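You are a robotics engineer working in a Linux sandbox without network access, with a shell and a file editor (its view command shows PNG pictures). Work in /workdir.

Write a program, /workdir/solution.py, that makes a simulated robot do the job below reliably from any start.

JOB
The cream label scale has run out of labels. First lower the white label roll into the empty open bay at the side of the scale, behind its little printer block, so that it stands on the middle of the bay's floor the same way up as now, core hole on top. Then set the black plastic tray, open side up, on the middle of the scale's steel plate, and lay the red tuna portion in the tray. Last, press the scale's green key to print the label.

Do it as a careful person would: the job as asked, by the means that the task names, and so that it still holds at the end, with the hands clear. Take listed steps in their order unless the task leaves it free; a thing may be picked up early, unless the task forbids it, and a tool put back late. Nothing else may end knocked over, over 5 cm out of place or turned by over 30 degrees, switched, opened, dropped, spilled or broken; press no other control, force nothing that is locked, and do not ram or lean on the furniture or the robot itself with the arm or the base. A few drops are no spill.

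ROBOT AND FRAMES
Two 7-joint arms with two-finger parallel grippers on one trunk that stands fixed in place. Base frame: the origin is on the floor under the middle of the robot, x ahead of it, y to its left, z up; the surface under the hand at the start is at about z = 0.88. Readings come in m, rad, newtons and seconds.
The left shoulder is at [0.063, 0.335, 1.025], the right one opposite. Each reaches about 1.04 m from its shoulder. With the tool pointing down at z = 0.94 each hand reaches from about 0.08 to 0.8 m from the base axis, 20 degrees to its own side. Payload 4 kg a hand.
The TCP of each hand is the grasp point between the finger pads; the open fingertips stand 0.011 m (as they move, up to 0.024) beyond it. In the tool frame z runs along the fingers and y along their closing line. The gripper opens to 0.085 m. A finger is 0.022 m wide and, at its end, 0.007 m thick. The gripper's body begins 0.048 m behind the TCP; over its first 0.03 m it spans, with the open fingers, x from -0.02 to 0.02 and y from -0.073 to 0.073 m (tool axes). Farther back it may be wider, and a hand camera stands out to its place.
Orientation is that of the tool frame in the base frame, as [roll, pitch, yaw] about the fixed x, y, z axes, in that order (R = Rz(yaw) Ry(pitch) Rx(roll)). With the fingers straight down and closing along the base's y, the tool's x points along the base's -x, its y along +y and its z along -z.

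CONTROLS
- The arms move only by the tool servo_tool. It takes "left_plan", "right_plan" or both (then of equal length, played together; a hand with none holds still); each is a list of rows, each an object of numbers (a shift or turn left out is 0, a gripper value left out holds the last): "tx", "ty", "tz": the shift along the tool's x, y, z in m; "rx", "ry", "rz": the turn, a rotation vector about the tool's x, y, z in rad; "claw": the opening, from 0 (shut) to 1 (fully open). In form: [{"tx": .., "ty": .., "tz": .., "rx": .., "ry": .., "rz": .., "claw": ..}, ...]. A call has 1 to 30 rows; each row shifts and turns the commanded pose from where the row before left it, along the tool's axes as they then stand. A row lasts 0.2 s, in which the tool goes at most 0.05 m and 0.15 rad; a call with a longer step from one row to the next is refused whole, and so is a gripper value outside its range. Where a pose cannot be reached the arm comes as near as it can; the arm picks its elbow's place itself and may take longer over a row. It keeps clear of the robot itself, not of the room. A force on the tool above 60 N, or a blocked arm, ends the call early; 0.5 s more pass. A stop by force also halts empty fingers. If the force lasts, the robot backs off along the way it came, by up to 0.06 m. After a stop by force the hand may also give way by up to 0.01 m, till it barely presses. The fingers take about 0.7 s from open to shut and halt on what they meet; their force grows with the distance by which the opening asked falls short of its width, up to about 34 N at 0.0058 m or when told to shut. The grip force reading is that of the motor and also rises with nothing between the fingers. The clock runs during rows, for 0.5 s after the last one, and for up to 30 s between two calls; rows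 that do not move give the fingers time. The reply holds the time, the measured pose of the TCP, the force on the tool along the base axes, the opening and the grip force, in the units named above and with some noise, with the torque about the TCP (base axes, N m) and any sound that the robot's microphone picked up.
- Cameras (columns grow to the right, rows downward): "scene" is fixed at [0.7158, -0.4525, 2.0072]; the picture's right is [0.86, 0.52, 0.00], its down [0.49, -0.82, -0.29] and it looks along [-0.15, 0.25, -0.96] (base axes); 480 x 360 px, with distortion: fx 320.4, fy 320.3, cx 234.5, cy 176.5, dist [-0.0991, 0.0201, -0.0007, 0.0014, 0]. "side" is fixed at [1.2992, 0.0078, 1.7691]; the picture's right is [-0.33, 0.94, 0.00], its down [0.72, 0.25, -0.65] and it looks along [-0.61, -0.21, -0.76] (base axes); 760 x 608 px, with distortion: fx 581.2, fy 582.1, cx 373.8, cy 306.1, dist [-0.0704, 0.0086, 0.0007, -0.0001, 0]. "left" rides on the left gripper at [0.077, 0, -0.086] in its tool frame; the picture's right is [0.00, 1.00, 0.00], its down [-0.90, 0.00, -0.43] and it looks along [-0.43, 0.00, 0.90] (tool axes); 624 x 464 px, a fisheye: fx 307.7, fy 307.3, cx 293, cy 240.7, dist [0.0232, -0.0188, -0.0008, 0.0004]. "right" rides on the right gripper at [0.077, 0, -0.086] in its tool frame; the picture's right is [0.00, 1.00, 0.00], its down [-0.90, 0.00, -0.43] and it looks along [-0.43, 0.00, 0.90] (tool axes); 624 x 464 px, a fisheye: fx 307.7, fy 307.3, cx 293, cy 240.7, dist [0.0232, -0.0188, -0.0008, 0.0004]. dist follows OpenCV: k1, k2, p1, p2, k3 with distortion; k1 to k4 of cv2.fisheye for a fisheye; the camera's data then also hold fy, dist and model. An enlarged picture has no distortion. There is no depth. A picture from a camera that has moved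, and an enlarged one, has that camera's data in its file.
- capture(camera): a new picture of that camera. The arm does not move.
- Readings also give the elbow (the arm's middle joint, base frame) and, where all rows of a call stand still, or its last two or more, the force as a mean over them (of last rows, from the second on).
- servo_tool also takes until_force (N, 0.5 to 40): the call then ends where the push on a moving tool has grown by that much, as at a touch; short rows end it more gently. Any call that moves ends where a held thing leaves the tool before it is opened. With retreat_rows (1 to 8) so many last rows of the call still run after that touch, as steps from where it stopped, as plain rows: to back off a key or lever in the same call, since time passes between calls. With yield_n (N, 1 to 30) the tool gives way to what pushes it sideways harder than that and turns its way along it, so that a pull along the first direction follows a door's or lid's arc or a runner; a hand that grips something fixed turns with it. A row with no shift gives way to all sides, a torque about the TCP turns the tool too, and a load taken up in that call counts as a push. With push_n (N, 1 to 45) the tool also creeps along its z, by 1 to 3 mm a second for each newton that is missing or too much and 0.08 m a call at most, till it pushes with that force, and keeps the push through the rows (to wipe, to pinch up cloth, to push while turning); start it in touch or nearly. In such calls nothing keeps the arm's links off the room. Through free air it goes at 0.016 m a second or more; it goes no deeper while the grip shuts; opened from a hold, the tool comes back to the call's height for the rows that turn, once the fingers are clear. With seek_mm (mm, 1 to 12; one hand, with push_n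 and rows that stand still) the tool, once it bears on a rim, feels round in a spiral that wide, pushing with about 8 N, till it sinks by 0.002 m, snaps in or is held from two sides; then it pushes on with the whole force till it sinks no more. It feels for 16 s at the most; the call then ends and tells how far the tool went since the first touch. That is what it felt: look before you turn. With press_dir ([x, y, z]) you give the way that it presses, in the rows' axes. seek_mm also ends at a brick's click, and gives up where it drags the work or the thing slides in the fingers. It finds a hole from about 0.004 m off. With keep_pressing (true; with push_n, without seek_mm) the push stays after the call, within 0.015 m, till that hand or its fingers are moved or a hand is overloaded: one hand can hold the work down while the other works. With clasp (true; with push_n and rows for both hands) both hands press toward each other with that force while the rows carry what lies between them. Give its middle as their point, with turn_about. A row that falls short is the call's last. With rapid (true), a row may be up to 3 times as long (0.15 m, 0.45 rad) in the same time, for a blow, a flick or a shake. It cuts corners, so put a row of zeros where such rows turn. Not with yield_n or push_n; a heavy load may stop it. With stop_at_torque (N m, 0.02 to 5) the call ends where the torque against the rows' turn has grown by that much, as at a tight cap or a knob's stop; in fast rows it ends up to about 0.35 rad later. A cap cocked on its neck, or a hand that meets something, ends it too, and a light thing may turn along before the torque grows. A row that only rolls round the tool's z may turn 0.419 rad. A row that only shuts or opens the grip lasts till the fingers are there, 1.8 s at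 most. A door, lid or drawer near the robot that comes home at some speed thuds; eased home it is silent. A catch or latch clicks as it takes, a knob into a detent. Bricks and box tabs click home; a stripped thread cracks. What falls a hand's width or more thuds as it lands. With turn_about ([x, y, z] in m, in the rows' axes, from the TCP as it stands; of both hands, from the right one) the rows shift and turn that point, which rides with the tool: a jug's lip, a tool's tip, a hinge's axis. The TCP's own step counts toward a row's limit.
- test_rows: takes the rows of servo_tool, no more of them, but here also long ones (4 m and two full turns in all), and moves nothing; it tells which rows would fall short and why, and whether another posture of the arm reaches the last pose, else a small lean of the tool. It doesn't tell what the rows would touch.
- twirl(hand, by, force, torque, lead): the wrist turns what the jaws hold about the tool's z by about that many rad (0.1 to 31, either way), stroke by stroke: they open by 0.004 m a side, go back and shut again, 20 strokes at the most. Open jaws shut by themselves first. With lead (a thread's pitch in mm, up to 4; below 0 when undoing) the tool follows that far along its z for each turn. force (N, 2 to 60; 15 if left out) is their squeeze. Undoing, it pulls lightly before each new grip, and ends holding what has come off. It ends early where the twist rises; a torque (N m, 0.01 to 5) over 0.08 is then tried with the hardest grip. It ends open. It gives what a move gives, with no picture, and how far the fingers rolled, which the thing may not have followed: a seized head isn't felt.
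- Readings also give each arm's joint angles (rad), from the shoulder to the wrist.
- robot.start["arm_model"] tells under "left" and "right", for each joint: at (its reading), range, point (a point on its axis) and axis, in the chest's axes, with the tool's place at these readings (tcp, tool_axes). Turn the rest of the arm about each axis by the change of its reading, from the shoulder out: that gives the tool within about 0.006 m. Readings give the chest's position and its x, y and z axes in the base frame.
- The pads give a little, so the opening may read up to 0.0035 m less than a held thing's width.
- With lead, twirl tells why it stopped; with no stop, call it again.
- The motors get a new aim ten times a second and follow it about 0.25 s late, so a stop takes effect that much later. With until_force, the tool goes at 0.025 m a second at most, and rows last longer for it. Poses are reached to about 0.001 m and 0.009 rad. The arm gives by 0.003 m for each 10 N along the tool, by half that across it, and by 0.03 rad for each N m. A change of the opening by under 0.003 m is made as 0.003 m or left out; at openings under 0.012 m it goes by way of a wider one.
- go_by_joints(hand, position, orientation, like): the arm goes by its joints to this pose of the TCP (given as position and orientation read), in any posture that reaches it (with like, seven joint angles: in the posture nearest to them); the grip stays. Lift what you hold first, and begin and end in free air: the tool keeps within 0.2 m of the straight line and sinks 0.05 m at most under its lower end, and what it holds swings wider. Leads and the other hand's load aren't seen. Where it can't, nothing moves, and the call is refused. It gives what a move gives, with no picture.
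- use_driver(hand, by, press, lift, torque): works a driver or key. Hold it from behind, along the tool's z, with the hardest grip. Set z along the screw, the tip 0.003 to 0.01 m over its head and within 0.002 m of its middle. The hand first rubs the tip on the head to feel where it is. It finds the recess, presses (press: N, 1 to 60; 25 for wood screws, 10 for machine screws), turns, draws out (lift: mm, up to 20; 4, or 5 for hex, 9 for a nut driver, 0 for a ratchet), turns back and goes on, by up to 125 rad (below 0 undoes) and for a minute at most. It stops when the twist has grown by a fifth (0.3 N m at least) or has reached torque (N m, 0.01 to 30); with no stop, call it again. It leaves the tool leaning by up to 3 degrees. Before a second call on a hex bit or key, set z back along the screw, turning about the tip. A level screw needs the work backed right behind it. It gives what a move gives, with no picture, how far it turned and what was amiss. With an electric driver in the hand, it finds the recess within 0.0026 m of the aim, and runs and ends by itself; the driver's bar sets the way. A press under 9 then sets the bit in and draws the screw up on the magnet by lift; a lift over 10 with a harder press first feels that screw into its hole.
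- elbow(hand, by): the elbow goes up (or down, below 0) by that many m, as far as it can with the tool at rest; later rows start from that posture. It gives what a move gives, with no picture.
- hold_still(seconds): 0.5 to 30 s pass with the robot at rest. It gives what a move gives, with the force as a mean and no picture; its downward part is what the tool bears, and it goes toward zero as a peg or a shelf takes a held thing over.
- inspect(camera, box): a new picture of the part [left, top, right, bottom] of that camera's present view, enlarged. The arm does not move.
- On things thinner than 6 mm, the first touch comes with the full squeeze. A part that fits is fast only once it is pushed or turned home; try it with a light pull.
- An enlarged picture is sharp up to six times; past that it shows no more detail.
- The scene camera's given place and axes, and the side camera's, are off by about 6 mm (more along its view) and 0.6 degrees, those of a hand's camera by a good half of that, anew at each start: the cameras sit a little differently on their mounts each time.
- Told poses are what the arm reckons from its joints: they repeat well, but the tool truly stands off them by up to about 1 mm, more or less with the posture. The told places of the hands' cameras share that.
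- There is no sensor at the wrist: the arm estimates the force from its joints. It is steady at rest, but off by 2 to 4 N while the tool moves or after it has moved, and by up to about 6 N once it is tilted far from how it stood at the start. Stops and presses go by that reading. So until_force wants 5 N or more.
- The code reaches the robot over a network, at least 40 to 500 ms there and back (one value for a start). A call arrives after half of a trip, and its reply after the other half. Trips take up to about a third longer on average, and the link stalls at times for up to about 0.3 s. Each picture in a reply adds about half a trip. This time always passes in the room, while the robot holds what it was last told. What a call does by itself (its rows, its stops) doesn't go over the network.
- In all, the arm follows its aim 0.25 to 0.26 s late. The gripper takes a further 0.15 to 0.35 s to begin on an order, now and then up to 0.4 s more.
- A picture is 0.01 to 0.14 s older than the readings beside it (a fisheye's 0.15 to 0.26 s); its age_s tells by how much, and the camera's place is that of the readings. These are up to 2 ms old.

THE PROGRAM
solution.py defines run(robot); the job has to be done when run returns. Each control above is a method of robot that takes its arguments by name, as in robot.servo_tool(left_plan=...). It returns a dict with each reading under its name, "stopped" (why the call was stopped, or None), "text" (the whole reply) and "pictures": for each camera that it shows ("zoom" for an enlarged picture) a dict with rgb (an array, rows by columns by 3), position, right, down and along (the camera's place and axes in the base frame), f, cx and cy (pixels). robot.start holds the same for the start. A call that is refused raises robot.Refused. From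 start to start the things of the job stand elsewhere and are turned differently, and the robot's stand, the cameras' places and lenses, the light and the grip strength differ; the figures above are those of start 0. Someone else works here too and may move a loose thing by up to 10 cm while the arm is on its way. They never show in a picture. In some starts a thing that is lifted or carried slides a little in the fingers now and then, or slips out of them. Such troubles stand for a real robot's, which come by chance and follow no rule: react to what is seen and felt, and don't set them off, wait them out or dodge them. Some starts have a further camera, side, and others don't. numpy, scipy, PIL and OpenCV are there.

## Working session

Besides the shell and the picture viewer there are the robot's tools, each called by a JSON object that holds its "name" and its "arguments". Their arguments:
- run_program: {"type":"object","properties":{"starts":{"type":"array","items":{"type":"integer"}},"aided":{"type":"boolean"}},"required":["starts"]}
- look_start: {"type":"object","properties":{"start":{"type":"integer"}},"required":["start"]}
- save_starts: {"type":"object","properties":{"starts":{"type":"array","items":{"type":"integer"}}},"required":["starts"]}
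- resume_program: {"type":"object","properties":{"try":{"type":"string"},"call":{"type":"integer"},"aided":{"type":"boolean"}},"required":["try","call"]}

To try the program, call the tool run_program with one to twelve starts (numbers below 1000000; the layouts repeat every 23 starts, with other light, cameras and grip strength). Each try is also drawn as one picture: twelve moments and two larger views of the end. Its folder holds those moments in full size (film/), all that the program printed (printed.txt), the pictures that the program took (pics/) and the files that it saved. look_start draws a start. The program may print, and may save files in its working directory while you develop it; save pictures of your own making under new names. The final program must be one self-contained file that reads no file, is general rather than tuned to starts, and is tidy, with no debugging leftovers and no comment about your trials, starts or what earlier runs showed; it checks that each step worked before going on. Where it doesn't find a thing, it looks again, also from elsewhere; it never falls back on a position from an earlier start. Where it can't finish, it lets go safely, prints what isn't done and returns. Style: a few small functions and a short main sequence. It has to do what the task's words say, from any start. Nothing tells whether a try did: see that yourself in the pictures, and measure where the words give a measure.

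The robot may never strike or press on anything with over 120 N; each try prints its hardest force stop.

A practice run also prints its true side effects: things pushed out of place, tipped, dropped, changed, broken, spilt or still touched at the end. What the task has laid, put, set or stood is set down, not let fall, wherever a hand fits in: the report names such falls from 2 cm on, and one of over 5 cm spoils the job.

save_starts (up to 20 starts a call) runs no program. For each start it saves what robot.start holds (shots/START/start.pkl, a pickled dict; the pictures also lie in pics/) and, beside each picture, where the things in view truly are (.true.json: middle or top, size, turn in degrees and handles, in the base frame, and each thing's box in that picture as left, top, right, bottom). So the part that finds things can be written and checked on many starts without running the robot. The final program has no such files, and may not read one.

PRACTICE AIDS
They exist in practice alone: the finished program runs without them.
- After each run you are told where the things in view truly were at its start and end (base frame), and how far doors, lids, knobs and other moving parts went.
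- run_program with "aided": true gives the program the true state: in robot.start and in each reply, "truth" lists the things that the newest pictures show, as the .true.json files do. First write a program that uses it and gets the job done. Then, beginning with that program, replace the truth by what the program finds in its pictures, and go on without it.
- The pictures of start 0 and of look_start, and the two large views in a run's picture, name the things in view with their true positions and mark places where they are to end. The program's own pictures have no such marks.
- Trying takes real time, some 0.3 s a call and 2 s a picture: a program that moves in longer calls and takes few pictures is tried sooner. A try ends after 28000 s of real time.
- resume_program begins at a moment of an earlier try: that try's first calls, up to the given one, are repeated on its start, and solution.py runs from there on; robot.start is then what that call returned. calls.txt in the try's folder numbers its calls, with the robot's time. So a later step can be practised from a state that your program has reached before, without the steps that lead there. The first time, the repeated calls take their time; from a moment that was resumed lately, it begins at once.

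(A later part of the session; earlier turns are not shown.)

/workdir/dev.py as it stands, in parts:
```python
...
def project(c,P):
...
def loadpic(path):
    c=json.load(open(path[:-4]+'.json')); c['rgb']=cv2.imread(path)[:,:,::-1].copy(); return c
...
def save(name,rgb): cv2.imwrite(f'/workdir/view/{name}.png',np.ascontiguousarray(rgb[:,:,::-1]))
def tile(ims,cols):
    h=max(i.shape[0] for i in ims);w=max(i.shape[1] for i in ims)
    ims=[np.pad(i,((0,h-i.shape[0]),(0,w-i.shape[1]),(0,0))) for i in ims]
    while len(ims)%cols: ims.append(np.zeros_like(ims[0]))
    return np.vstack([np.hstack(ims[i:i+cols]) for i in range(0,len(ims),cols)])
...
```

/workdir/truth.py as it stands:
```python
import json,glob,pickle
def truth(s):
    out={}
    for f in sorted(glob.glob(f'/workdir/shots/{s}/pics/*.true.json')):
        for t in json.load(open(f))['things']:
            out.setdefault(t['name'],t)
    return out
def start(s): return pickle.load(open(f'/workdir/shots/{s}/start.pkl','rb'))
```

View /workdir/view/ortho.png

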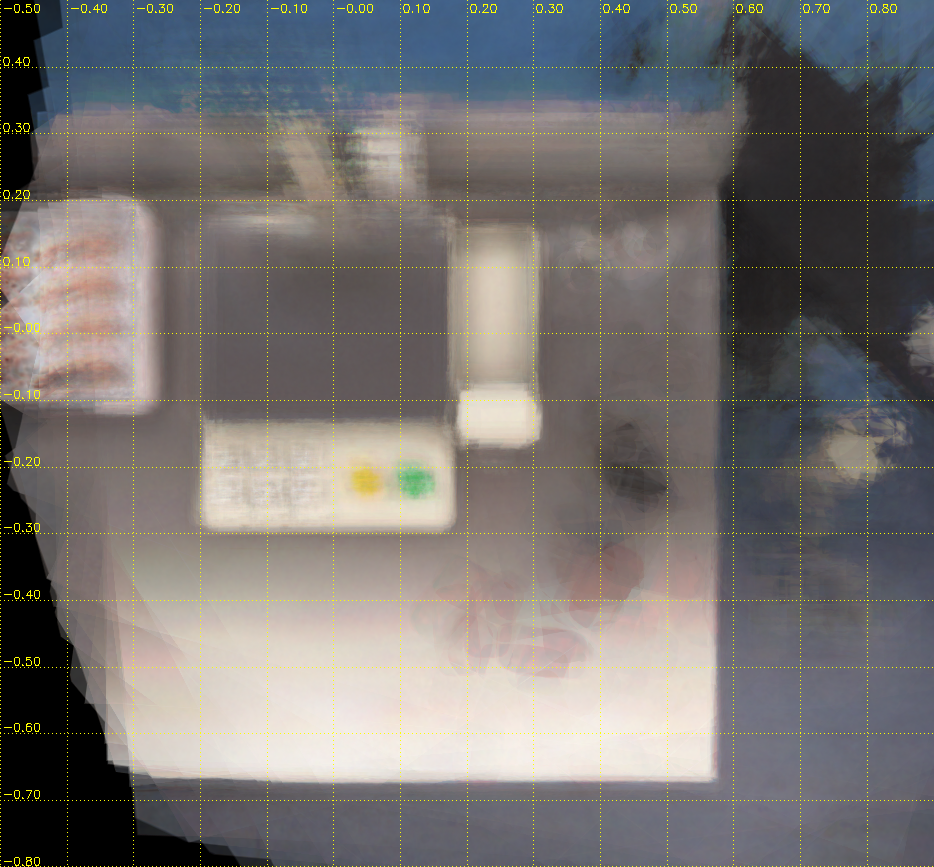

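```bash
cd /workdir; cat > kin.py <<'E'
import numpy as np
from scipy.spatial.transform import Rotation as Rot
def frame(yaw, tilt):
    d=np.array([np.cos(yaw),np.sin(yaw),0]); up=np.array([0,0,1.])
    z=-up*np.cos(tilt)+d*np.sin(tilt); x=d*np.cos(tilt)+up*np.sin(tilt)
    return np.column_stack([x,np.cross(z,x),z])
class Arm:
    def __init__(s,st,h):
        m=st['arm_model'][h]; s.h=h
        s.at=np.array(m['at']); s.lim=np.array(m['range']); o=np.array(st['chest position'])
        s.pt=np.array(m['point'])+o; s.ax=np.array(m['axis']); s.ax/=np.linalg.norm(s.ax,axis=1)[:,None]
        s.tcp=np.array(m['tcp'])+o; s.R0=Rot.from_matrix(np.array(m['tool_axes']).T).as_matrix()
    def fk(s,q):
        R=np.eye(3);t=np.zeros(3);P=[];A=[]
        for i in range(7):
            P.append(R@s.pt[i]+t);A.append(R@s.ax[i])
            Q=Rot.from_rotvec(s.ax[i]*(q[i]-s.at[i])).as_matrix()
            t=t+R@(s.pt[i]-Q@s.pt[i]);R=R@Q
        return R@s.tcp+t,R@s.R0,np.array(P),np.array(A)
    def ik(s,p,R,q,n=60):
        q=np.array(q,float)
        for _ in range(n):
            x,X,P,A=s.fk(q)
            e=np.r_[p-x,0.3*Rot.from_matrix(R@X.T).as_rotvec()]
            J=np.vstack([np.cross(A,x-P).T,0.3*A.T])
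            d=J.T@np.linalg.solve(J@J.T+1e-4*np.eye(6),e)
            d*=min(1,0.3/(abs(d).max()+1e-9))
            q=np.clip(q+d,s.lim[:,0],s.lim[:,1])
        return q,np.linalg.norm(e)
E
python3 - <<'E'
from dev import *
from kin import *
np.set_printoptions(precision=4,suppress=True,linewidth=150)
log=pickle.load(open('runs/003_start0/log.pkl','rb'))
st=start(0)
for h in('left','right'):
    a=Arm(st,h)
    x,X,P,A=a.fk(np.zeros(7)); print(h,x,X,P,A,sep='\n')
    for n,r in log:
        if h+'_joint angles' in r:
            x,X,P,A=a.fk(r[h+'_joint angles'])
            print((x-r[h+'_position'])*1000,Rot.from_matrix(X.T@Rot.from_euler('xyz',r[h+'_orientation']).as_matrix()).as_rotvec(),(P[3]-r[h+'_elbow'])*1000)
for s in range(40):
    st=start(s); print(s,st['left_joint angles'],st['right_joint angles'],st['left_orientation'][2],st['right_orientation'][2])
c=loadpic('runs/003_start0/pics/006_zoom.png');print({k:v for k,v in c.items() if k!='rgb'},c['rgb'].shape)
c=loadpic('runs/003_start0/pics/016_zoom.png');print({k:v for k,v in c.items() if k!='rgb'},c['rgb'].shape)
c=loadpic('runs/003_start0/pics/015_right.png');print({k:v for k,v in c.items() if k!='rgb'},c['rgb'].shape)
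E
```

```text
left
[0.0599 0.3287 2.0693]
[[-1.      0.0001 -0.    ]
 [-0.0001 -1.      0.    ]
 [-0.      0.      1.    ]]
[[0.0599 0.33   0.8963]
 [0.0599 0.3353 1.0247]
 [0.0599 0.3417 1.2351]
 [0.0599 0.3354 1.4455]
 [0.0599 0.329  1.6539]
 [0.0599 0.3288 1.7598]
 [0.0599 0.3287 1.9272]]
[[ 0.      0.     -1.    ]
 [ 0.0001  1.      0.    ]
 [-0.     -0.      1.    ]
 [ 0.      1.     -0.    ]
 [-0.      0.      1.    ]
 [-0.0001  1.     -0.    ]
 [-0.      0.      1.    ]]
[0.2132 0.4606 0.253 ] [-0.0006  0.0011  0.0014] [-0.3652 -0.1589 -0.3639]
[-0.5638  0.0352  0.1392] [-0.0005 -0.0011 -0.0016] [-0.3259 -0.1533  0.6252]
[ 0.0659  0.2617 -0.1097] [ 0.0003 -0.0015 -0.0001] [-0.1999  0.1083  0.3115]
[-0.3528  0.111  -0.5515] [-0.0013  0.0013 -0.0013] [-0.2576  0.0426 -0.3544]
[-0.0266  0.466   0.4251] [-0.0017 -0.0009  0.0003] [ 0.2418  0.3559 -0.4503]
[-0.2851  0.3629  0.4404] [ 0.001  -0.0001  0.0014] [-0.7582  0.3559 -0.3503]
[-0.2851  0.3629  0.3404] [ 0.001  -0.0001  0.0014] [-0.7582  0.3559 -0.3503]
[-0.2266  0.666   0.3251] [0.     0.0001 0.0013] [-0.7582  0.3559 -0.3503]
[-0.2851  0.3629  0.3404] [ 0.001  -0.0001  0.0014] [-0.7582  0.3559 -0.3503]
right
[ 0.0597 -0.3286  2.0693]
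[[-1.      0.     -0.    ]
 [-0.     -1.      0.0001]
 [-0.      0.0001  1.    ]]
[[ 0.0599 -0.33    0.8963]
 [ 0.06   -0.3354  1.0247]
 [ 0.0599 -0.3417  1.2351]
 [ 0.0598 -0.3354  1.4454]
 [ 0.0598 -0.329   1.6539]
 [ 0.0598 -0.3288  1.7598]
 [ 0.0597 -0.3286  1.9273]]
[[ 0.      0.      1.    ]
 [ 0.0001  1.      0.    ]
 [ 0.     -0.     -1.    ]
 [ 0.0001  1.     -0.    ]
 [ 0.     -0.0001 -1.    ]
 [ 0.      1.     -0.0001]
 [ 0.     -0.0001 -1.    ]]
[-0.4645  0.2824  0.0849] [-0.      0.0013  0.0006] [-0.5399  0.3927  0.3479]
[-0.634  -0.0778 -0.1709] [-0.0024 -0.0014  0.0011] [-0.1042 -0.209  -0.3075]
[-0.6574  0.0739 -0.0386] [-0.0025 -0.0006  0.0019] [-0.2261 -0.3576 -0.3101]
[-0.6574  0.0739 -0.0386] [-0.0025 -0.0006  0.0019] [-0.2261 -0.3576 -0.3101]
[-0.3011 -0.2372 -0.2709] [-0.0024 -0.0014  0.0001] [-0.2222 -0.3459 -0.3075]
[-0.4868 -0.1695 -0.1641] [-0.0011 -0.0005  0.0004] [-0.5358  0.1594 -0.0615]
[ 0.1315 -0.1227 -0.1928] [ 0.0002  0.0013 -0.0008] [ 0.5324  0.0434 -0.1409]
[-0.3253  0.0676 -0.0453] [-0.001   0.0001 -0.0009] [-0.8537  0.6101  0.3337]
[-0.2253  0.1676  0.1547] [-0.001   0.0001 -0.0009] [-0.8537  0.6101  0.3337]
0 [0.536, 0.449, -0.14, 0.843, 0.063, 1.852, 2.498] [0.496, -0.009, 0.03, 1.223, 0.0, 1.927, 2.676] 3.142 -3.141
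1 [0.665, 0.047, 0.122, 1.372, -0.007, 1.721, 2.597] [0.494, 0.023, -0.031, 1.401, 0.0, 1.719, 2.616] -3.14 -3.141
2 [0.614, 0.084, 0.042, 1.333, -0.003, 1.724, 2.567] [2.354, -0.368, 1.569, 1.33, 0.379, 1.794, 2.443] 3.141 -3.142
3 [-1.311, -0.115, -0.693, 1.499, -0.073, 1.731, -2.531] [0.733, 0.637, 0.009, 0.513, -0.007, 1.993, 2.41] 3.142 3.139
4 [-0.454, -0.047, -0.049, 1.344, -0.002, 1.845, -2.737] [0.792, 0.515, -0.255, 0.745, 0.131, 1.892, 2.168] 3.142 3.14
5 [-0.552, -0.058, -0.131, 1.403, -0.007, 1.796, -2.721] [-1.869, -0.281, -1.431, 1.567, -0.278, 1.613, -2.709] 3.142 3.141
6 [0.538, 0.145, -0.108, 1.265, 0.016, 1.733, 2.499] [0.051, 0.278, -0.553, 1.136, 0.148, 1.765, 2.583] -3.14 -3.141
7 [0.571, 0.237, -0.157, 1.016, 0.038, 1.89, 2.429] [-0.211, 0.033, -0.744, 1.398, 0.023, 1.719, 2.611] 3.141 3.141
8 [0.546, 0.171, -0.124, 1.234, 0.021, 1.742, 2.475] [-0.922, 0.23, -1.44, 1.36, 0.232, 1.745, 2.669] -3.14 3.141
9 [-0.335, -0.016, -0.049, 1.438, 0.0, 1.719, -2.857] [-1.906, -0.363, -1.351, 1.569, -0.356, 1.651, -2.602] -3.141 3.142
10 [0.581, 0.058, 0.031, 1.363, -0.002, 1.723, 2.588] [-0.302, 0.134, -1.002, 1.34, 0.113, 1.726, 2.463] -3.14 3.14
11 [-0.459, -0.073, 0.005, 1.365, 0.002, 1.847, -2.676] [-1.906, -0.363, -1.351, 1.569, -0.356, 1.649, -2.602] 3.14 3.14
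12 [-2.138, -0.276, -1.445, 1.386, -0.281, 1.78, -2.505] [0.829, 0.497, -0.141, 0.766, 0.07, 1.881, 2.21] -3.141 3.142
13 [-0.059, 0.077, 0.396, 1.347, -0.03, 1.726, -2.693] [0.731, 0.639, -0.002, 0.508, 0.002, 1.995, 2.41] -3.142 -3.141
14 [0.483, 0.073, -0.093, 1.347, 0.007, 1.723, 2.567] [-0.112, 0.265, -0.723, 1.178, 0.176, 1.758, 2.585] 3.142 -3.14
15 [0.384, 0.091, -0.209, 1.246, 0.019, 1.806, 2.553] [0.047, 0.265, -0.529, 1.03, 0.14, 1.876, 2.623] 3.14 -3.141
16 [-0.51, -0.01, 0.056, 1.433, 0.0, 1.719, -2.576] [0.897, 0.497, 0.0, 0.756, 0.0, 1.887, 2.244] -3.14 3.141
17 [1.227, -0.255, 0.881, 1.452, 0.202, 1.848, 2.836] [0.698, 0.611, -0.058, 0.562, 0.037, 1.969, 2.41] 3.141 3.141
18 [-0.208, -0.028, 0.134, 1.307, 0.005, 1.862, -2.796] [-1.906, -0.363, -1.351, 1.567, -0.356, 1.651, -2.602] 3.14 3.141
19 [0.637, 0.239, -0.075, 1.047, 0.017, 1.854, 2.436] [1.625, -0.209, 0.93, 1.524, 0.171, 1.742, 2.468] -3.141 -3.138
20 [0.599, 0.124, -0.014, 1.29, 0.002, 1.73, 2.529] [-0.66, 0.288, -1.309, 1.295, 0.281, 1.763, 2.559] -3.14 -3.14
21 [-0.998, -0.232, -0.503, 1.403, -0.119, 1.939, -2.677] [0.794, 0.504, -0.232, 0.759, 0.117, 1.887, 2.182] -3.141 -3.14
22 [-1.494, -0.333, -0.74, 1.44, -0.243, 1.946, -2.449] [0.679, 0.572, -0.038, 0.63, 0.021, 1.939, 2.438] -3.141 3.14
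23 [0.668, 0.209, -0.014, 1.185, 0.003, 1.749, 2.459] [1.962, -0.297, 1.361, 1.431, 0.297, 1.766, 2.592] -3.14 -3.14
24 [0.564, 0.063, 0.003, 1.354, 0.0, 1.724, 2.585] [0.412, 0.012, -0.103, 1.41, 0.002, 1.719, 2.627] 3.138 3.142
25 [0.628, 0.169, -0.023, 1.234, 0.003, 1.738, 2.491] [0.449, 0.012, -0.07, 1.408, 0.002, 1.719, 2.625] -3.14 -3.14
26 [0.565, 0.127, 1.056, 1.342, -0.112, 1.735, -2.676] [0.707, 0.599, -0.009, 0.579, 0.005, 1.96, 2.428] 3.142 -3.141
27 [-0.873, -0.08, -0.38, 1.491, -0.03, 1.724, -2.653] [0.707, 0.6, -0.009, 0.579, 0.005, 1.962, 2.429] -3.14 -3.141
28 [0.007, 0.014, 0.22, 1.407, -0.003, 1.719, -2.93] [0.768, 0.705, -0.005, 0.382, 0.003, 2.051, 2.372] -3.14 3.141
29 [0.539, 0.152, -0.112, 1.258, 0.017, 1.735, 2.494] [0.038, 0.264, -0.543, 1.152, 0.136, 1.761, 2.604] -3.14 -3.14
30 [0.611, 0.15, -0.024, 1.258, 0.003, 1.735, 2.506] [1.869, -0.211, 1.107, 1.368, 0.197, 1.862, 2.428] 3.142 -3.141
31 [0.693, 0.265, -0.045, 1.11, 0.012, 1.766, 2.407] [0.522, 0.0, 0.031, 1.306, 0.0, 1.836, 2.649] -3.14 3.141
32 [-0.113, -0.023, 0.188, 1.358, 0.003, 1.805, -2.838] [0.742, 0.66, 0.002, 0.469, -0.002, 2.011, 2.4] 3.142 -3.14
33 [0.545, 0.026, 0.017, 1.396, 0.0, 1.719, 2.613] [-0.284, 0.07, -0.878, 1.377, 0.054, 1.721, 2.557] -3.141 -3.14
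34 [-0.031, 0.093, 0.616, 1.339, -0.054, 1.728, -2.503] [0.766, 0.703, -0.005, 0.386, 0.003, 2.049, 2.374] 3.14 3.141
35 [-1.182, -0.25, -0.621, 1.395, -0.155, 1.948, -2.625] [0.887, 0.476, 0.009, 0.791, -0.005, 1.873, 2.262] -3.14 3.141
36 [-0.014, 0.023, 0.192, 1.4, -0.003, 1.719, -2.937] [0.719, 0.618, -0.007, 0.546, 0.003, 1.977, 2.419] 3.141 3.141
37 [0.546, 0.162, -0.115, 1.244, 0.019, 1.737, 2.484] [-0.023, 0.274, -0.632, 1.154, 0.164, 1.763, 2.58] -3.14 3.142
38 [0.62, 0.201, -0.044, 1.058, 0.009, 1.883, 2.482] [2.306, -0.478, 1.36, 1.361, 0.487, 1.854, 2.318] 3.142 -3.14
39 [-1.262, -0.293, -0.578, 1.435, -0.169, 1.948, -2.503] [0.833, 0.419, 0.058, 0.728, -0.026, 1.998, 2.346] -3.14 3.136
{'position': [0.7158, -0.4525, 2.0072], 'right': [0.8564, 0.5163, 0.0], 'down': [0.4939, -0.8193, -0.2913], 'along': [-0.1504, 0.2495, -0.9566], 'f': 550.6, 'cx': 175.5, 'cy': 63.8, 'age_s': 0.048} (358, 480, 3)
{'position': [0.2871, -0.2647, 1.3214], 'right': [-0.8836, 0.468, -0.0118], 'down': [0.4155, 0.7956, 0.441], 'along': [0.2158, 0.3848, -0.8974], 'f': 862.2, 'cx': 288.4, 'cy': 445.1, 'age_s': 0.179} (624, 624, 3)
{'position': [0.2871, -0.2646, 1.3214], 'right': [-0.8837, 0.4679, -0.012], 'down': [0.4154, 0.7957, 0.4409], 'along': [0.2158, 0.3846, -0.8975], 'f': 307.7, 'cx': 293.0, 'cy': 240.7, 'fy': 307.3, 'dist': [0.0232, -0.0188, -0.0008, 0.0004], 'model': 'fisheye', 'age_s': 0.168} (464, 624, 3)
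```

View /workdir/runs/003_start0/pics/006_zoom.png

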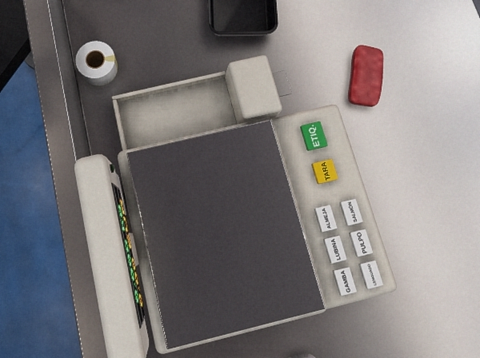

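View /workdir/runs/003_start0/pics/016_zoom.png

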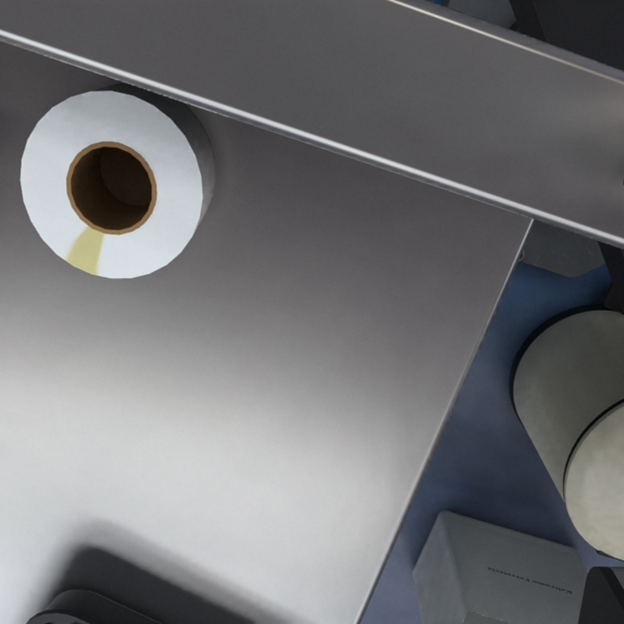

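```bash
cd /workdir; cat > explore_head.py <<'E'
import sys; sys.path.insert(0,'/workdir')
import numpy as np, pickle, time
from scipy.spatial.transform import Rotation as Rot
from kin import *
from dev import project
def pose(r, h):
    return np.array(r[h+'_position']), Rot.from_euler('xyz', r[h+'_orientation']).as_matrix()
def rows(p0,R0,p1,R1,step=0.045):
    rv=Rot.from_matrix(R0.T@R1).as_rotvec()
    n=max(1,int(np.ceil(max(np.linalg.norm(p1-p0)/step,np.linalg.norm(rv)/0.14))))
    out=[];R=R0
    for i in range(n):
        t=R.T@(p1-p0)/n
        out.append(dict(tx=t[0],ty=t[1],tz=t[2],rx=rv[0]/n,ry=rv[1]/n,rz=rv[2]/n))
        R=R@Rot.from_rotvec(rv/n).as_matrix()
    return [{k:float(v) for k,v in o.items()} for o in out]
class X:
    def __init__(s,robot):
        s.rb=robot; s.r=robot.start; s.pics={}; s.arm={h:Arm(robot.start,h) for h in('left','right')} if 'arm_model' in robot.start else None
    def say(s,n,h):
        r=s.r; print(n,h,'t',r['time'],r[h+'_position'],r[h+'_orientation'],'F',r[h+'_contact_force'],r.get(h+'_mean force'),'T',r[h+'_torque'],'gap',r[h+'_finger_gap'],r[h+'_grip_force'],'q',r[h+'_joint angles'],r['stopped'],[l for l in r['text'].split('\n') if not l.startswith(('left_','right_','chest','time')) and 'joints allow' not in l])
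    def joints(s,h,p,R):
        p=np.array(p,float); a=s.arm[h]; sh=a.pt[1]; w=p-0.31*R[:,2]; az=np.arctan2(w[1]-sh[1],w[0]-sh[0])
        q,e=a.ik(p,R,[az*a.ax[0][2],0.4,0,1.2,0,1.2,0])
        try: s.r=s.rb.go_by_joints(hand=h,position=p.tolist(),orientation=Rot.from_matrix(R).as_euler('xyz').tolist(),like=q.round(3).tolist())
        except s.rb.Refused as ex: print('refused',ex,q,e)
        s.say(f'joints {q.round(2)} {e:.4f}',h)
    def line(s,h,p,R=None,step=0.045,claw=None,tail=1,**k):
        p0,R0=pose(s.r,h); pl=rows(p0,R0,np.array(p,float),R0 if R is None else R,step)+[{}]*tail
        if claw is not None: pl[0]['claw']=claw
        s.r=s.rb.servo_tool(**{h+'_plan':pl},**k); s.say('line',h)
    def claw(s,h,c):
        s.r=s.rb.servo_tool(**{h+'_plan':[dict(claw=c),{},{}]}); s.say(f'claw {c}',h)
    def hold(s,h,t=0.6):
        s.r=s.rb.hold_still(seconds=t); s.say('hold',h)
    def cap(s,n,cam):
        c=s.rb.capture(camera=cam)['pictures'][cam]; c['reading']={k:v for k,v in s.r.items() if k not in('pictures','truth')}; s.pics[n]=c; return c
    def zoom(s,n,cam,c,P,half):
        u,v=project(c,P); H,W=c['rgb'].shape[:2]; hv=half*H/W
        box=[int(max(0,u-half)),int(max(0,v-hv)),int(min(W,u+half)),int(min(H,v+hv))]
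        try:
            z=s.rb.inspect(camera=cam,box=box)['pictures']['zoom']; s.pics[n]=z; return z
        except s.rb.Refused as ex: print('refused',ex,box)
    def done(s): pickle.dump(s.pics,open('pics.pkl','wb'))
E
cat explore_head.py > solution.py; cat >> solution.py <<'E'
def run(robot):
    x=X(robot)
    x.joints('right',(0.35,-0.35,1.2),frame(0,0.2))
    V=[('bay1',(0.55,0.27,1.10),0,0.45),('bay2',(0.55,0.36,1.08),-1.2,0.9),('bay3',(0.50,0.27,1.06),0,1.0),('key1',(0.70,0.49,1.08),0.2,0.6),('key2',(0.80,0.52,1.08),0.2,0.8),
       ('key3',(0.68,0.58,1.06),-0.9,1.0),('plate1',(0.8,0.3,1.15),0,0.8),('disp1',(0.66,0.42,1.25),-0.9,1.5),('disp2',(0.56,0.22,1.25),-0.3,1.6),('pole1',(0.45,0.35,1.2),-1.7,1.1),
       ('roll1',(0.42,0.42,1.02),0.2,0.3),('roll2',(0.38,0.42,1.0),0.2,0.9),
       ('tray1',(0.52,0.72,1.06),0.7,0.45),('tray2',(0.44,0.66,1.0),0.7,1.1),('tray3',(0.47,0.78,1.0),-0.6,0.9),
       ('tuna1',(0.29,0.83,1.02),1.2,0.45),('tuna2',(0.27,0.74,0.97),1.3,1.1),('tuna3',(0.25,0.83,0.98),0.0,0.8)]
    x.joints('left',(0.4,0.45,1.2),frame(0,0.3))
    for n,p,yaw,tilt in V:
        x.line('left',p,frame(yaw,tilt),tail=2); x.cap(n,'left')
    x.line('left',(0.5,0.55,1.15),frame(0.3,0.3))
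    sd=x.cap('side','side'); sc=x.cap('scene','scene')
    x.zoom('hand_side','side',sd,(0.5,0.55,1.25),130)
    x.line('left',(0.5,0.55,1.15),frame(-1.3,0.0)); x.zoom('hand_side2','side',sd,(0.5,0.55,1.25),130)
    for c in (0.8,0.55,0.25,0):
        x.claw('left',c); x.cap(f'claw{c}','left')
    x.line('left',(0.5,0.55,1.15),frame(0.3,0.0)); x.zoom('hand_side3','side',sd,(0.5,0.55,1.25),130)
    x.done()
E
```

```text
(no output)
```

{"name": "run_program", "arguments": {"starts": [3], "aided": true}}

```text
start 3: the program ran to its end; ended at 99 s after 54 calls; force stops 0; side effects: none; picture: runs/004_start3/film.png
truly, at the start (base frame, m): label roll middle [0.431, 0.42, 0.91], turned -161.0 degrees; label roll bay top [0.593, 0.26, 0.892], turned 180.0 degrees; food tray middle [0.544, 0.738, 0.902], turned -49.0 degrees; label scale plate top [0.83, 0.27, 0.985], turned 180.0 degrees; tuna portion middle [0.288, 0.838, 0.894], turned -100.0 degrees; label scale print key middle [0.705, 0.49, 0.946], slid to -0.0 (shut 0.0, open 0.005)
truly, at the end (base frame, m): label roll middle [0.431, 0.42, 0.91], turned -161.0 degrees; label roll bay top [0.593, 0.26, 0.892], turned 180.0 degrees; food tray middle [0.544, 0.738, 0.902], turned -49.0 degrees; label scale plate top [0.83, 0.27, 0.985], turned 180.0 degrees; tuna portion middle [0.288, 0.838, 0.894], turned -100.0 degrees; label scale print key middle [0.705, 0.49, 0.946], slid to -0.0 (shut 0.0, open 0.005); label scale tare key middle [0.775, 0.49, 0.946], slid to -0.0 (shut 0.0, open 0.005); label scale salmon key middle [0.858, 0.515, 0.946], slid to -0.0 (shut 0.0, open 0.005); label scale clam key middle [0.858, 0.465, 0.946], slid to -0.0 (shut 0.0, open 0.005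)
truly, parts that move: label scale print key slides from 0 (shut) to 5 (open) mm: -0 at the start, -0 to -0 on the way, -0 at the end; label scale pan slides from -3 (shut) to 9 (open) mm: -0 at the start, -0 to -0 on the way, -0 at the end; label scale tare key slides from 0 (shut) to 5 (open) mm: -0 at the start, -0 to -0 on the way, -0 at the end; label scale clam key slides from 0 (shut) to 5 (open) mm: -0 at the start, -0 to -0 on the way, -0 at the end; label scale salmon key slides from 0 (shut) to 5 (open) mm: -0 at the start, -0 to -0 on the way, -0 at the end; label scale bass key slides from 0 (shut) to 5 (open) mm: -0 at the start, -0 to -0 on the way, -0 at the end; label scale octopus key slides from 0 (shut) to 5 (open) mm: -0 at the start, -0 to -0 on the way, -0 at the end; label scale sole key slides from 0 (shut) to 5 (open) mm: -0 at the start, -0 to -0 on the way, -0 at the end
405, 0.6594, 1.0006] [3.138, -1.101, 0.708] F [-0.9, 0.9, 4.6] [-1.19, 1.04, 4.55] T [-0.21, 0.07, -0.24] gap 0.0853 0.0 q [-1.62, 1.187, -1.785, 2.466, 2.274, 1.484, -1.719] None []
line left t 67.0 [0.4706, 0.7799, 0.9998] [3.138, -0.901, -0.604] F [0.9, 0.2, 3.2] [0.33, 0.2, 3.25] T [0.17, 0.19, -0.03] gap 0.0853 0.2 q [-1.593, 1.473, -1.955, 0.976, 0.876, 1.553, 1.072] None []
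line left t 71.2 [0.2897, 0.8297, 1.02] [3.142, -0.45, 1.201] F [-1.3, 1.6, 1.2] [-1.16, 1.46, 1.43] T [-0.28, -0.27, -0.35] gap 0.0853 0.1 q [-1.932, 0.761, -1.471, 1.649, 1.121, 1.152, -0.92] None []
line left t 74.1 [0.2729, 0.7478, 0.9742] [-3.136, -1.049, 1.29] F [1.2, -0.1, 4.4] None T [-0.28, 0.15, 0.04] gap 0.0853 0.1 q [-1.78, 0.89, -1.504, 2.527, 2.142, 1.534, -2.22] None ['left hand out of reach, approached as far as the arm can: row 5 (row 5: joint 4 at its end (1 is at the shoulder); short by 0.009 m and 0.052 rad)']
line left t 78.7 [0.2488, 0.8296, 0.9803] [-3.14, -0.801, -0.002] F [-1.4, 0.4, 4.1] [-1.59, 0.51, 4.25] T [0.08, -0.13, -0.4] gap 0.0853 0.1 q [-1.955, 0.672, -0.525, 1.541, 2.573, -1.04, -1.302] None []
line left t 82.2 [0.5013, 0.5501, 1.149] [-3.14, -0.298, 0.302] F [1.6, 0.5, 0.5] None T [-0.08, 0.04, -0.19] gap 0.0853 0.1 q [-0.431, 0.211, 0.087, 1.332, 3.061, -1.306, -2.92] None []
line left t 86.3 [0.4997, 0.5504, 1.1501] [-3.138, 0.005, -1.302] F [2.3, 1.0, 2.3] None T [-0.14, 0.28, -0.22] gap 0.0853 0.1 q [-0.272, 0.449, 0.367, 0.962, 2.986, -1.751, -1.264] None []
claw 0.8 left t 88.3 [0.4996, 0.5506, 1.15] [-3.138, 0.003, -1.3] F [2.4, 1.0, 2.2] [2.35, 1.0, 2.28] T [-0.15, 0.29, -0.22] gap 0.0684 0.1 q [-0.272, 0.449, 0.367, 0.962, 2.986, -1.751, -1.264] None []
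claw 0.55 left t 90.3 [0.4996, 0.5506, 1.1501] [-3.138, 0.003, -1.3] F [2.3, 1.0, 2.3] [2.34, 0.99, 2.3] T [-0.15, 0.28, -0.22] gap 0.0473 0.0 q [-0.272, 0.449, 0.367, 0.962, 2.986, -1.751, -1.264] None []
claw 0.25 left t 92.5 [0.4996, 0.5506, 1.1501] [-3.138, 0.003, -1.3] F [2.4, 1.0, 2.3] [2.35, 0.97, 2.33] T [-0.14, 0.28, -0.22] gap 0.0213 0.1 q [-0.272, 0.449, 0.367, 0.962, 2.986, -1.751, -1.264] None []
claw 0 left t 94.7 [0.4996, 0.5506, 1.15] [-3.138, 0.003, -1.3] F [2.3, 1.0, 2.3] [2.37, 0.98, 2.31] T [-0.13, 0.27, -0.21] gap 0.0 27.6 q [-0.272, 0.449, 0.367, 0.962, 2.986, -1.751, -1.264] None []
line left t 98.3 [0.5, 0.5497, 1.1494] [-3.141, 0.0, 0.302] F [1.3, 0.1, 0.3] None T [0.09, -0.05, -0.15] gap 0.0 27.6 q [-0.065, 0.503, 0.812, 0.969, 2.775, -1.796, -2.721] None []
```

```bash
cd /workdir; head -16 runs/004_start3/printed.txt | cut -c1-330; python3 - <<'E'
from dev import *
P=pickle.load(open('runs/004_start3/pics.pkl','rb'))
def lab(n):
    im=P[n]['rgb'].copy(); cv2.putText(im,n,(5,20),0,0.7,(255,255,0),2); return im
N=list(P); print(N)
save('sv1',tile([lab(n) for n in N[:9]],3))
save('sv2',tile([lab(n) for n in N[9:18]],3))
save('sv3',tile([lab(n) for n in N[20:]],3))
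E
```

```text
joints [-0.11 -0.19 -0.02  1.55 -0.02  1.58  0.1 ] 0.0000 right t 7.5 [0.3497, -0.3501, 1.2004] [3.138, -0.199, 0.004] F [-0.1, 2.4, 1.4] None T [-0.35, 0.28, 0.04] gap 0.0853 0.0 q [-0.063, -0.187, 0.019, 1.548, -0.01, 1.583, 0.084] None []
joints [-0.55 -0.08 -0.09  1.49 -0.14  1.47  0.46] 0.0000 left t 17.0 [0.4002, 0.4503, 1.1999] [3.138, -0.296, 0.004] F [2.0, 1.1, 2.8] None T [-0.4, 0.42, 0.04] gap 0.0853 0.1 q [-0.641, -0.073, -0.164, 1.48, -0.15, 1.471, 0.468] None []
line left t 19.3 [0.5497, 0.2691, 1.0999] [-3.135, -0.455, -0.009] F [-0.2, -0.1, 5.1] [0.34, -0.22, 4.63] T [0.04, 0.18, -0.02] gap 0.0853 0.0 q [-0.178, 0.143, -0.403, 1.646, 0.188, 0.925, -0.283] None []
line left t 23.1 [0.5495, 0.3601, 1.0801] [3.141, -0.899, -1.194] F [0.8, -0.1, 4.2] [0.3, -0.05, 4.29] T [0.33, 0.02, 0.01] gap 0.0853 0.1 q [-1.155, 0.679, -1.025, 1.506, -0.358, 1.155, 1.606] None []
line left t 26.7 [0.4997, 0.2701, 1.0603] [3.134, -1.002, 0.005] F [0.1, -0.7, 2.4] [-0.08, -0.88, 2.67] T [0.28, 0.05, 0.06] gap 0.0853 0.1 q [-1.288, 0.333, -1.859, 2.402, -1.257, -0.696, 1.143] None []
line left t 29.7 [0.7007, 0.4904, 1.0788] [3.142, -0.596, 0.201] F [1.6, -0.2, 1.9] [1.78, -0.4, 2.24] T [0.05, 0.3, -0.05] gap 0.0853 0.1 q [-0.902, 0.831, -1.419, 1.326, -1.972, -1.136, 2.485] None []
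line left t 31.7 [0.7996, 0.5196, 1.0808] [-3.136, -0.803, 0.199] F [1.9, 1.3, 3.9] [2.72, 1.34, 3.61] T [-0.08, 0.24, -0.01] gap 0.0853 0.1 q [-0.803, 0.93, -1.318, 1.197, -1.782, -0.927, 2.466] None []
line left t 33.8 [0.7521, 0.5444, 1.072] [3.103, -0.88, -0.213] F [0.7, 1.1, 4.0] None T [0.14, 0.25, -0.21] gap 0.0853 0.0 q [-1.021, 1.377, -2.046, 1.267, -1.59, -1.197, 3.068] None ['left hand out of reach, approached as far as the arm can: row 4 (row 4: joint 7 at its end (1 is at the shoulder); short by 0.014 m and 0.122 ra
line left t 36.4 [0.8006, 0.2996, 1.1518] [3.138, -0.798, 0.003] F [0.8, 1.1, 3.7] [1.57, 1.01, 3.61] T [0.01, 0.11, -0.24] gap 0.0853 0.0 q [-0.466, 1.052, -1.794, 1.108, -1.429, -1.379, 2.416] None []
line left t 38.9 [0.7067, 0.3806, 1.2174] [2.896, -1.265, -0.366] F [0.8, 0.4, 4.2] None T [0.38, 0.31, -0.09] gap 0.0853 0.1 q [-0.908, 1.487, -2.431, 1.484, -1.595, -1.159, 3.065] None ['left hand out of reach, approached as far as the arm can: row 7 (row 7: joint 7 at its end (1 is at the shoulder); short by 0.023 m and 0.122
line left t 41.5 [0.5598, 0.2195, 1.2491] [0.041, -1.545, 2.798] F [0.0, -0.6, 5.0] [-0.26, -0.96, 5.04] T [0.47, 0.52, 0.09] gap 0.0853 0.0 q [-0.684, 1.283, -2.332, 2.339, -0.735, -1.571, 1.852] None []
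line left t 48.3 [0.4499, 0.3501, 1.1996] [-3.139, -1.098, -1.698] F [0.4, -2.6, 3.0] [-0.11, -1.34, 3.19] T [0.61, -0.17, -0.13] gap 0.0853 0.2 q [-1.171, 1.04, -1.705, 1.197, -0.009, 1.698, 1.304] None []
line left t 52.7 [0.4205, 0.4192, 1.0204] [-3.141, -0.304, 0.199] F [0.0, 0.3, 2.6] [0.1, 0.33, 2.74] T [-0.07, -0.11, 0.15] gap 0.0853 0.1 q [-2.117, -0.031, -1.773, 1.988, -0.096, 0.848, 0.194] None []
line left t 55.0 [0.389, 0.4201, 1.0042] [3.142, -0.764, 0.199] F [0.4, 0.6, 2.2] None T [0.06, -0.07, -0.02] gap 0.0853 0.0 q [-2.777, 0.316, -2.494, 2.527, 0.752, 0.14, -0.574] None ['left hand out of reach, approached as far as the arm can: row 5 (row 5: joint 4 at its end (1 is at the shoulder); short by 0.009 m and 0.122 ra
line left t 58.2 [0.5196, 0.7202, 1.0594] [3.141, -0.448, 0.698] F [0.3, 0.2, 3.3] [0.21, 0.71, 3.13] T [-0.19, -0.12, -0.1] gap 0.0853 0.1 q [-1.288, 0.59, -1.018, 1.386, 0.703, 1.031, -0.483] None []
line left t 62.5 [0.4405, 0.6594, 1.0006] [3.138, -1.101, 0.708] F [-0.9, 0.9, 4.6] [-1.19, 1.04, 4.55] T [-0.21, 0.07, -0.24] gap 0.0853 0.0 q [-1.62, 1.187, -1.785, 2.466, 2.274, 1.484, -1.719] None []
['bay1', 'bay2', 'bay3', 'key1', 'key2', 'key3', 'plate1', 'disp1', 'disp2', 'pole1', 'roll1', 'roll2', 'tray1', 'tray2', 'tray3', 'tuna1', 'tuna2', 'tuna3', 'side', 'scene', 'hand_side', 'hand_side2', 'claw0.8', 'claw0.55', 'claw0.25', 'claw0', 'hand_side3']
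```

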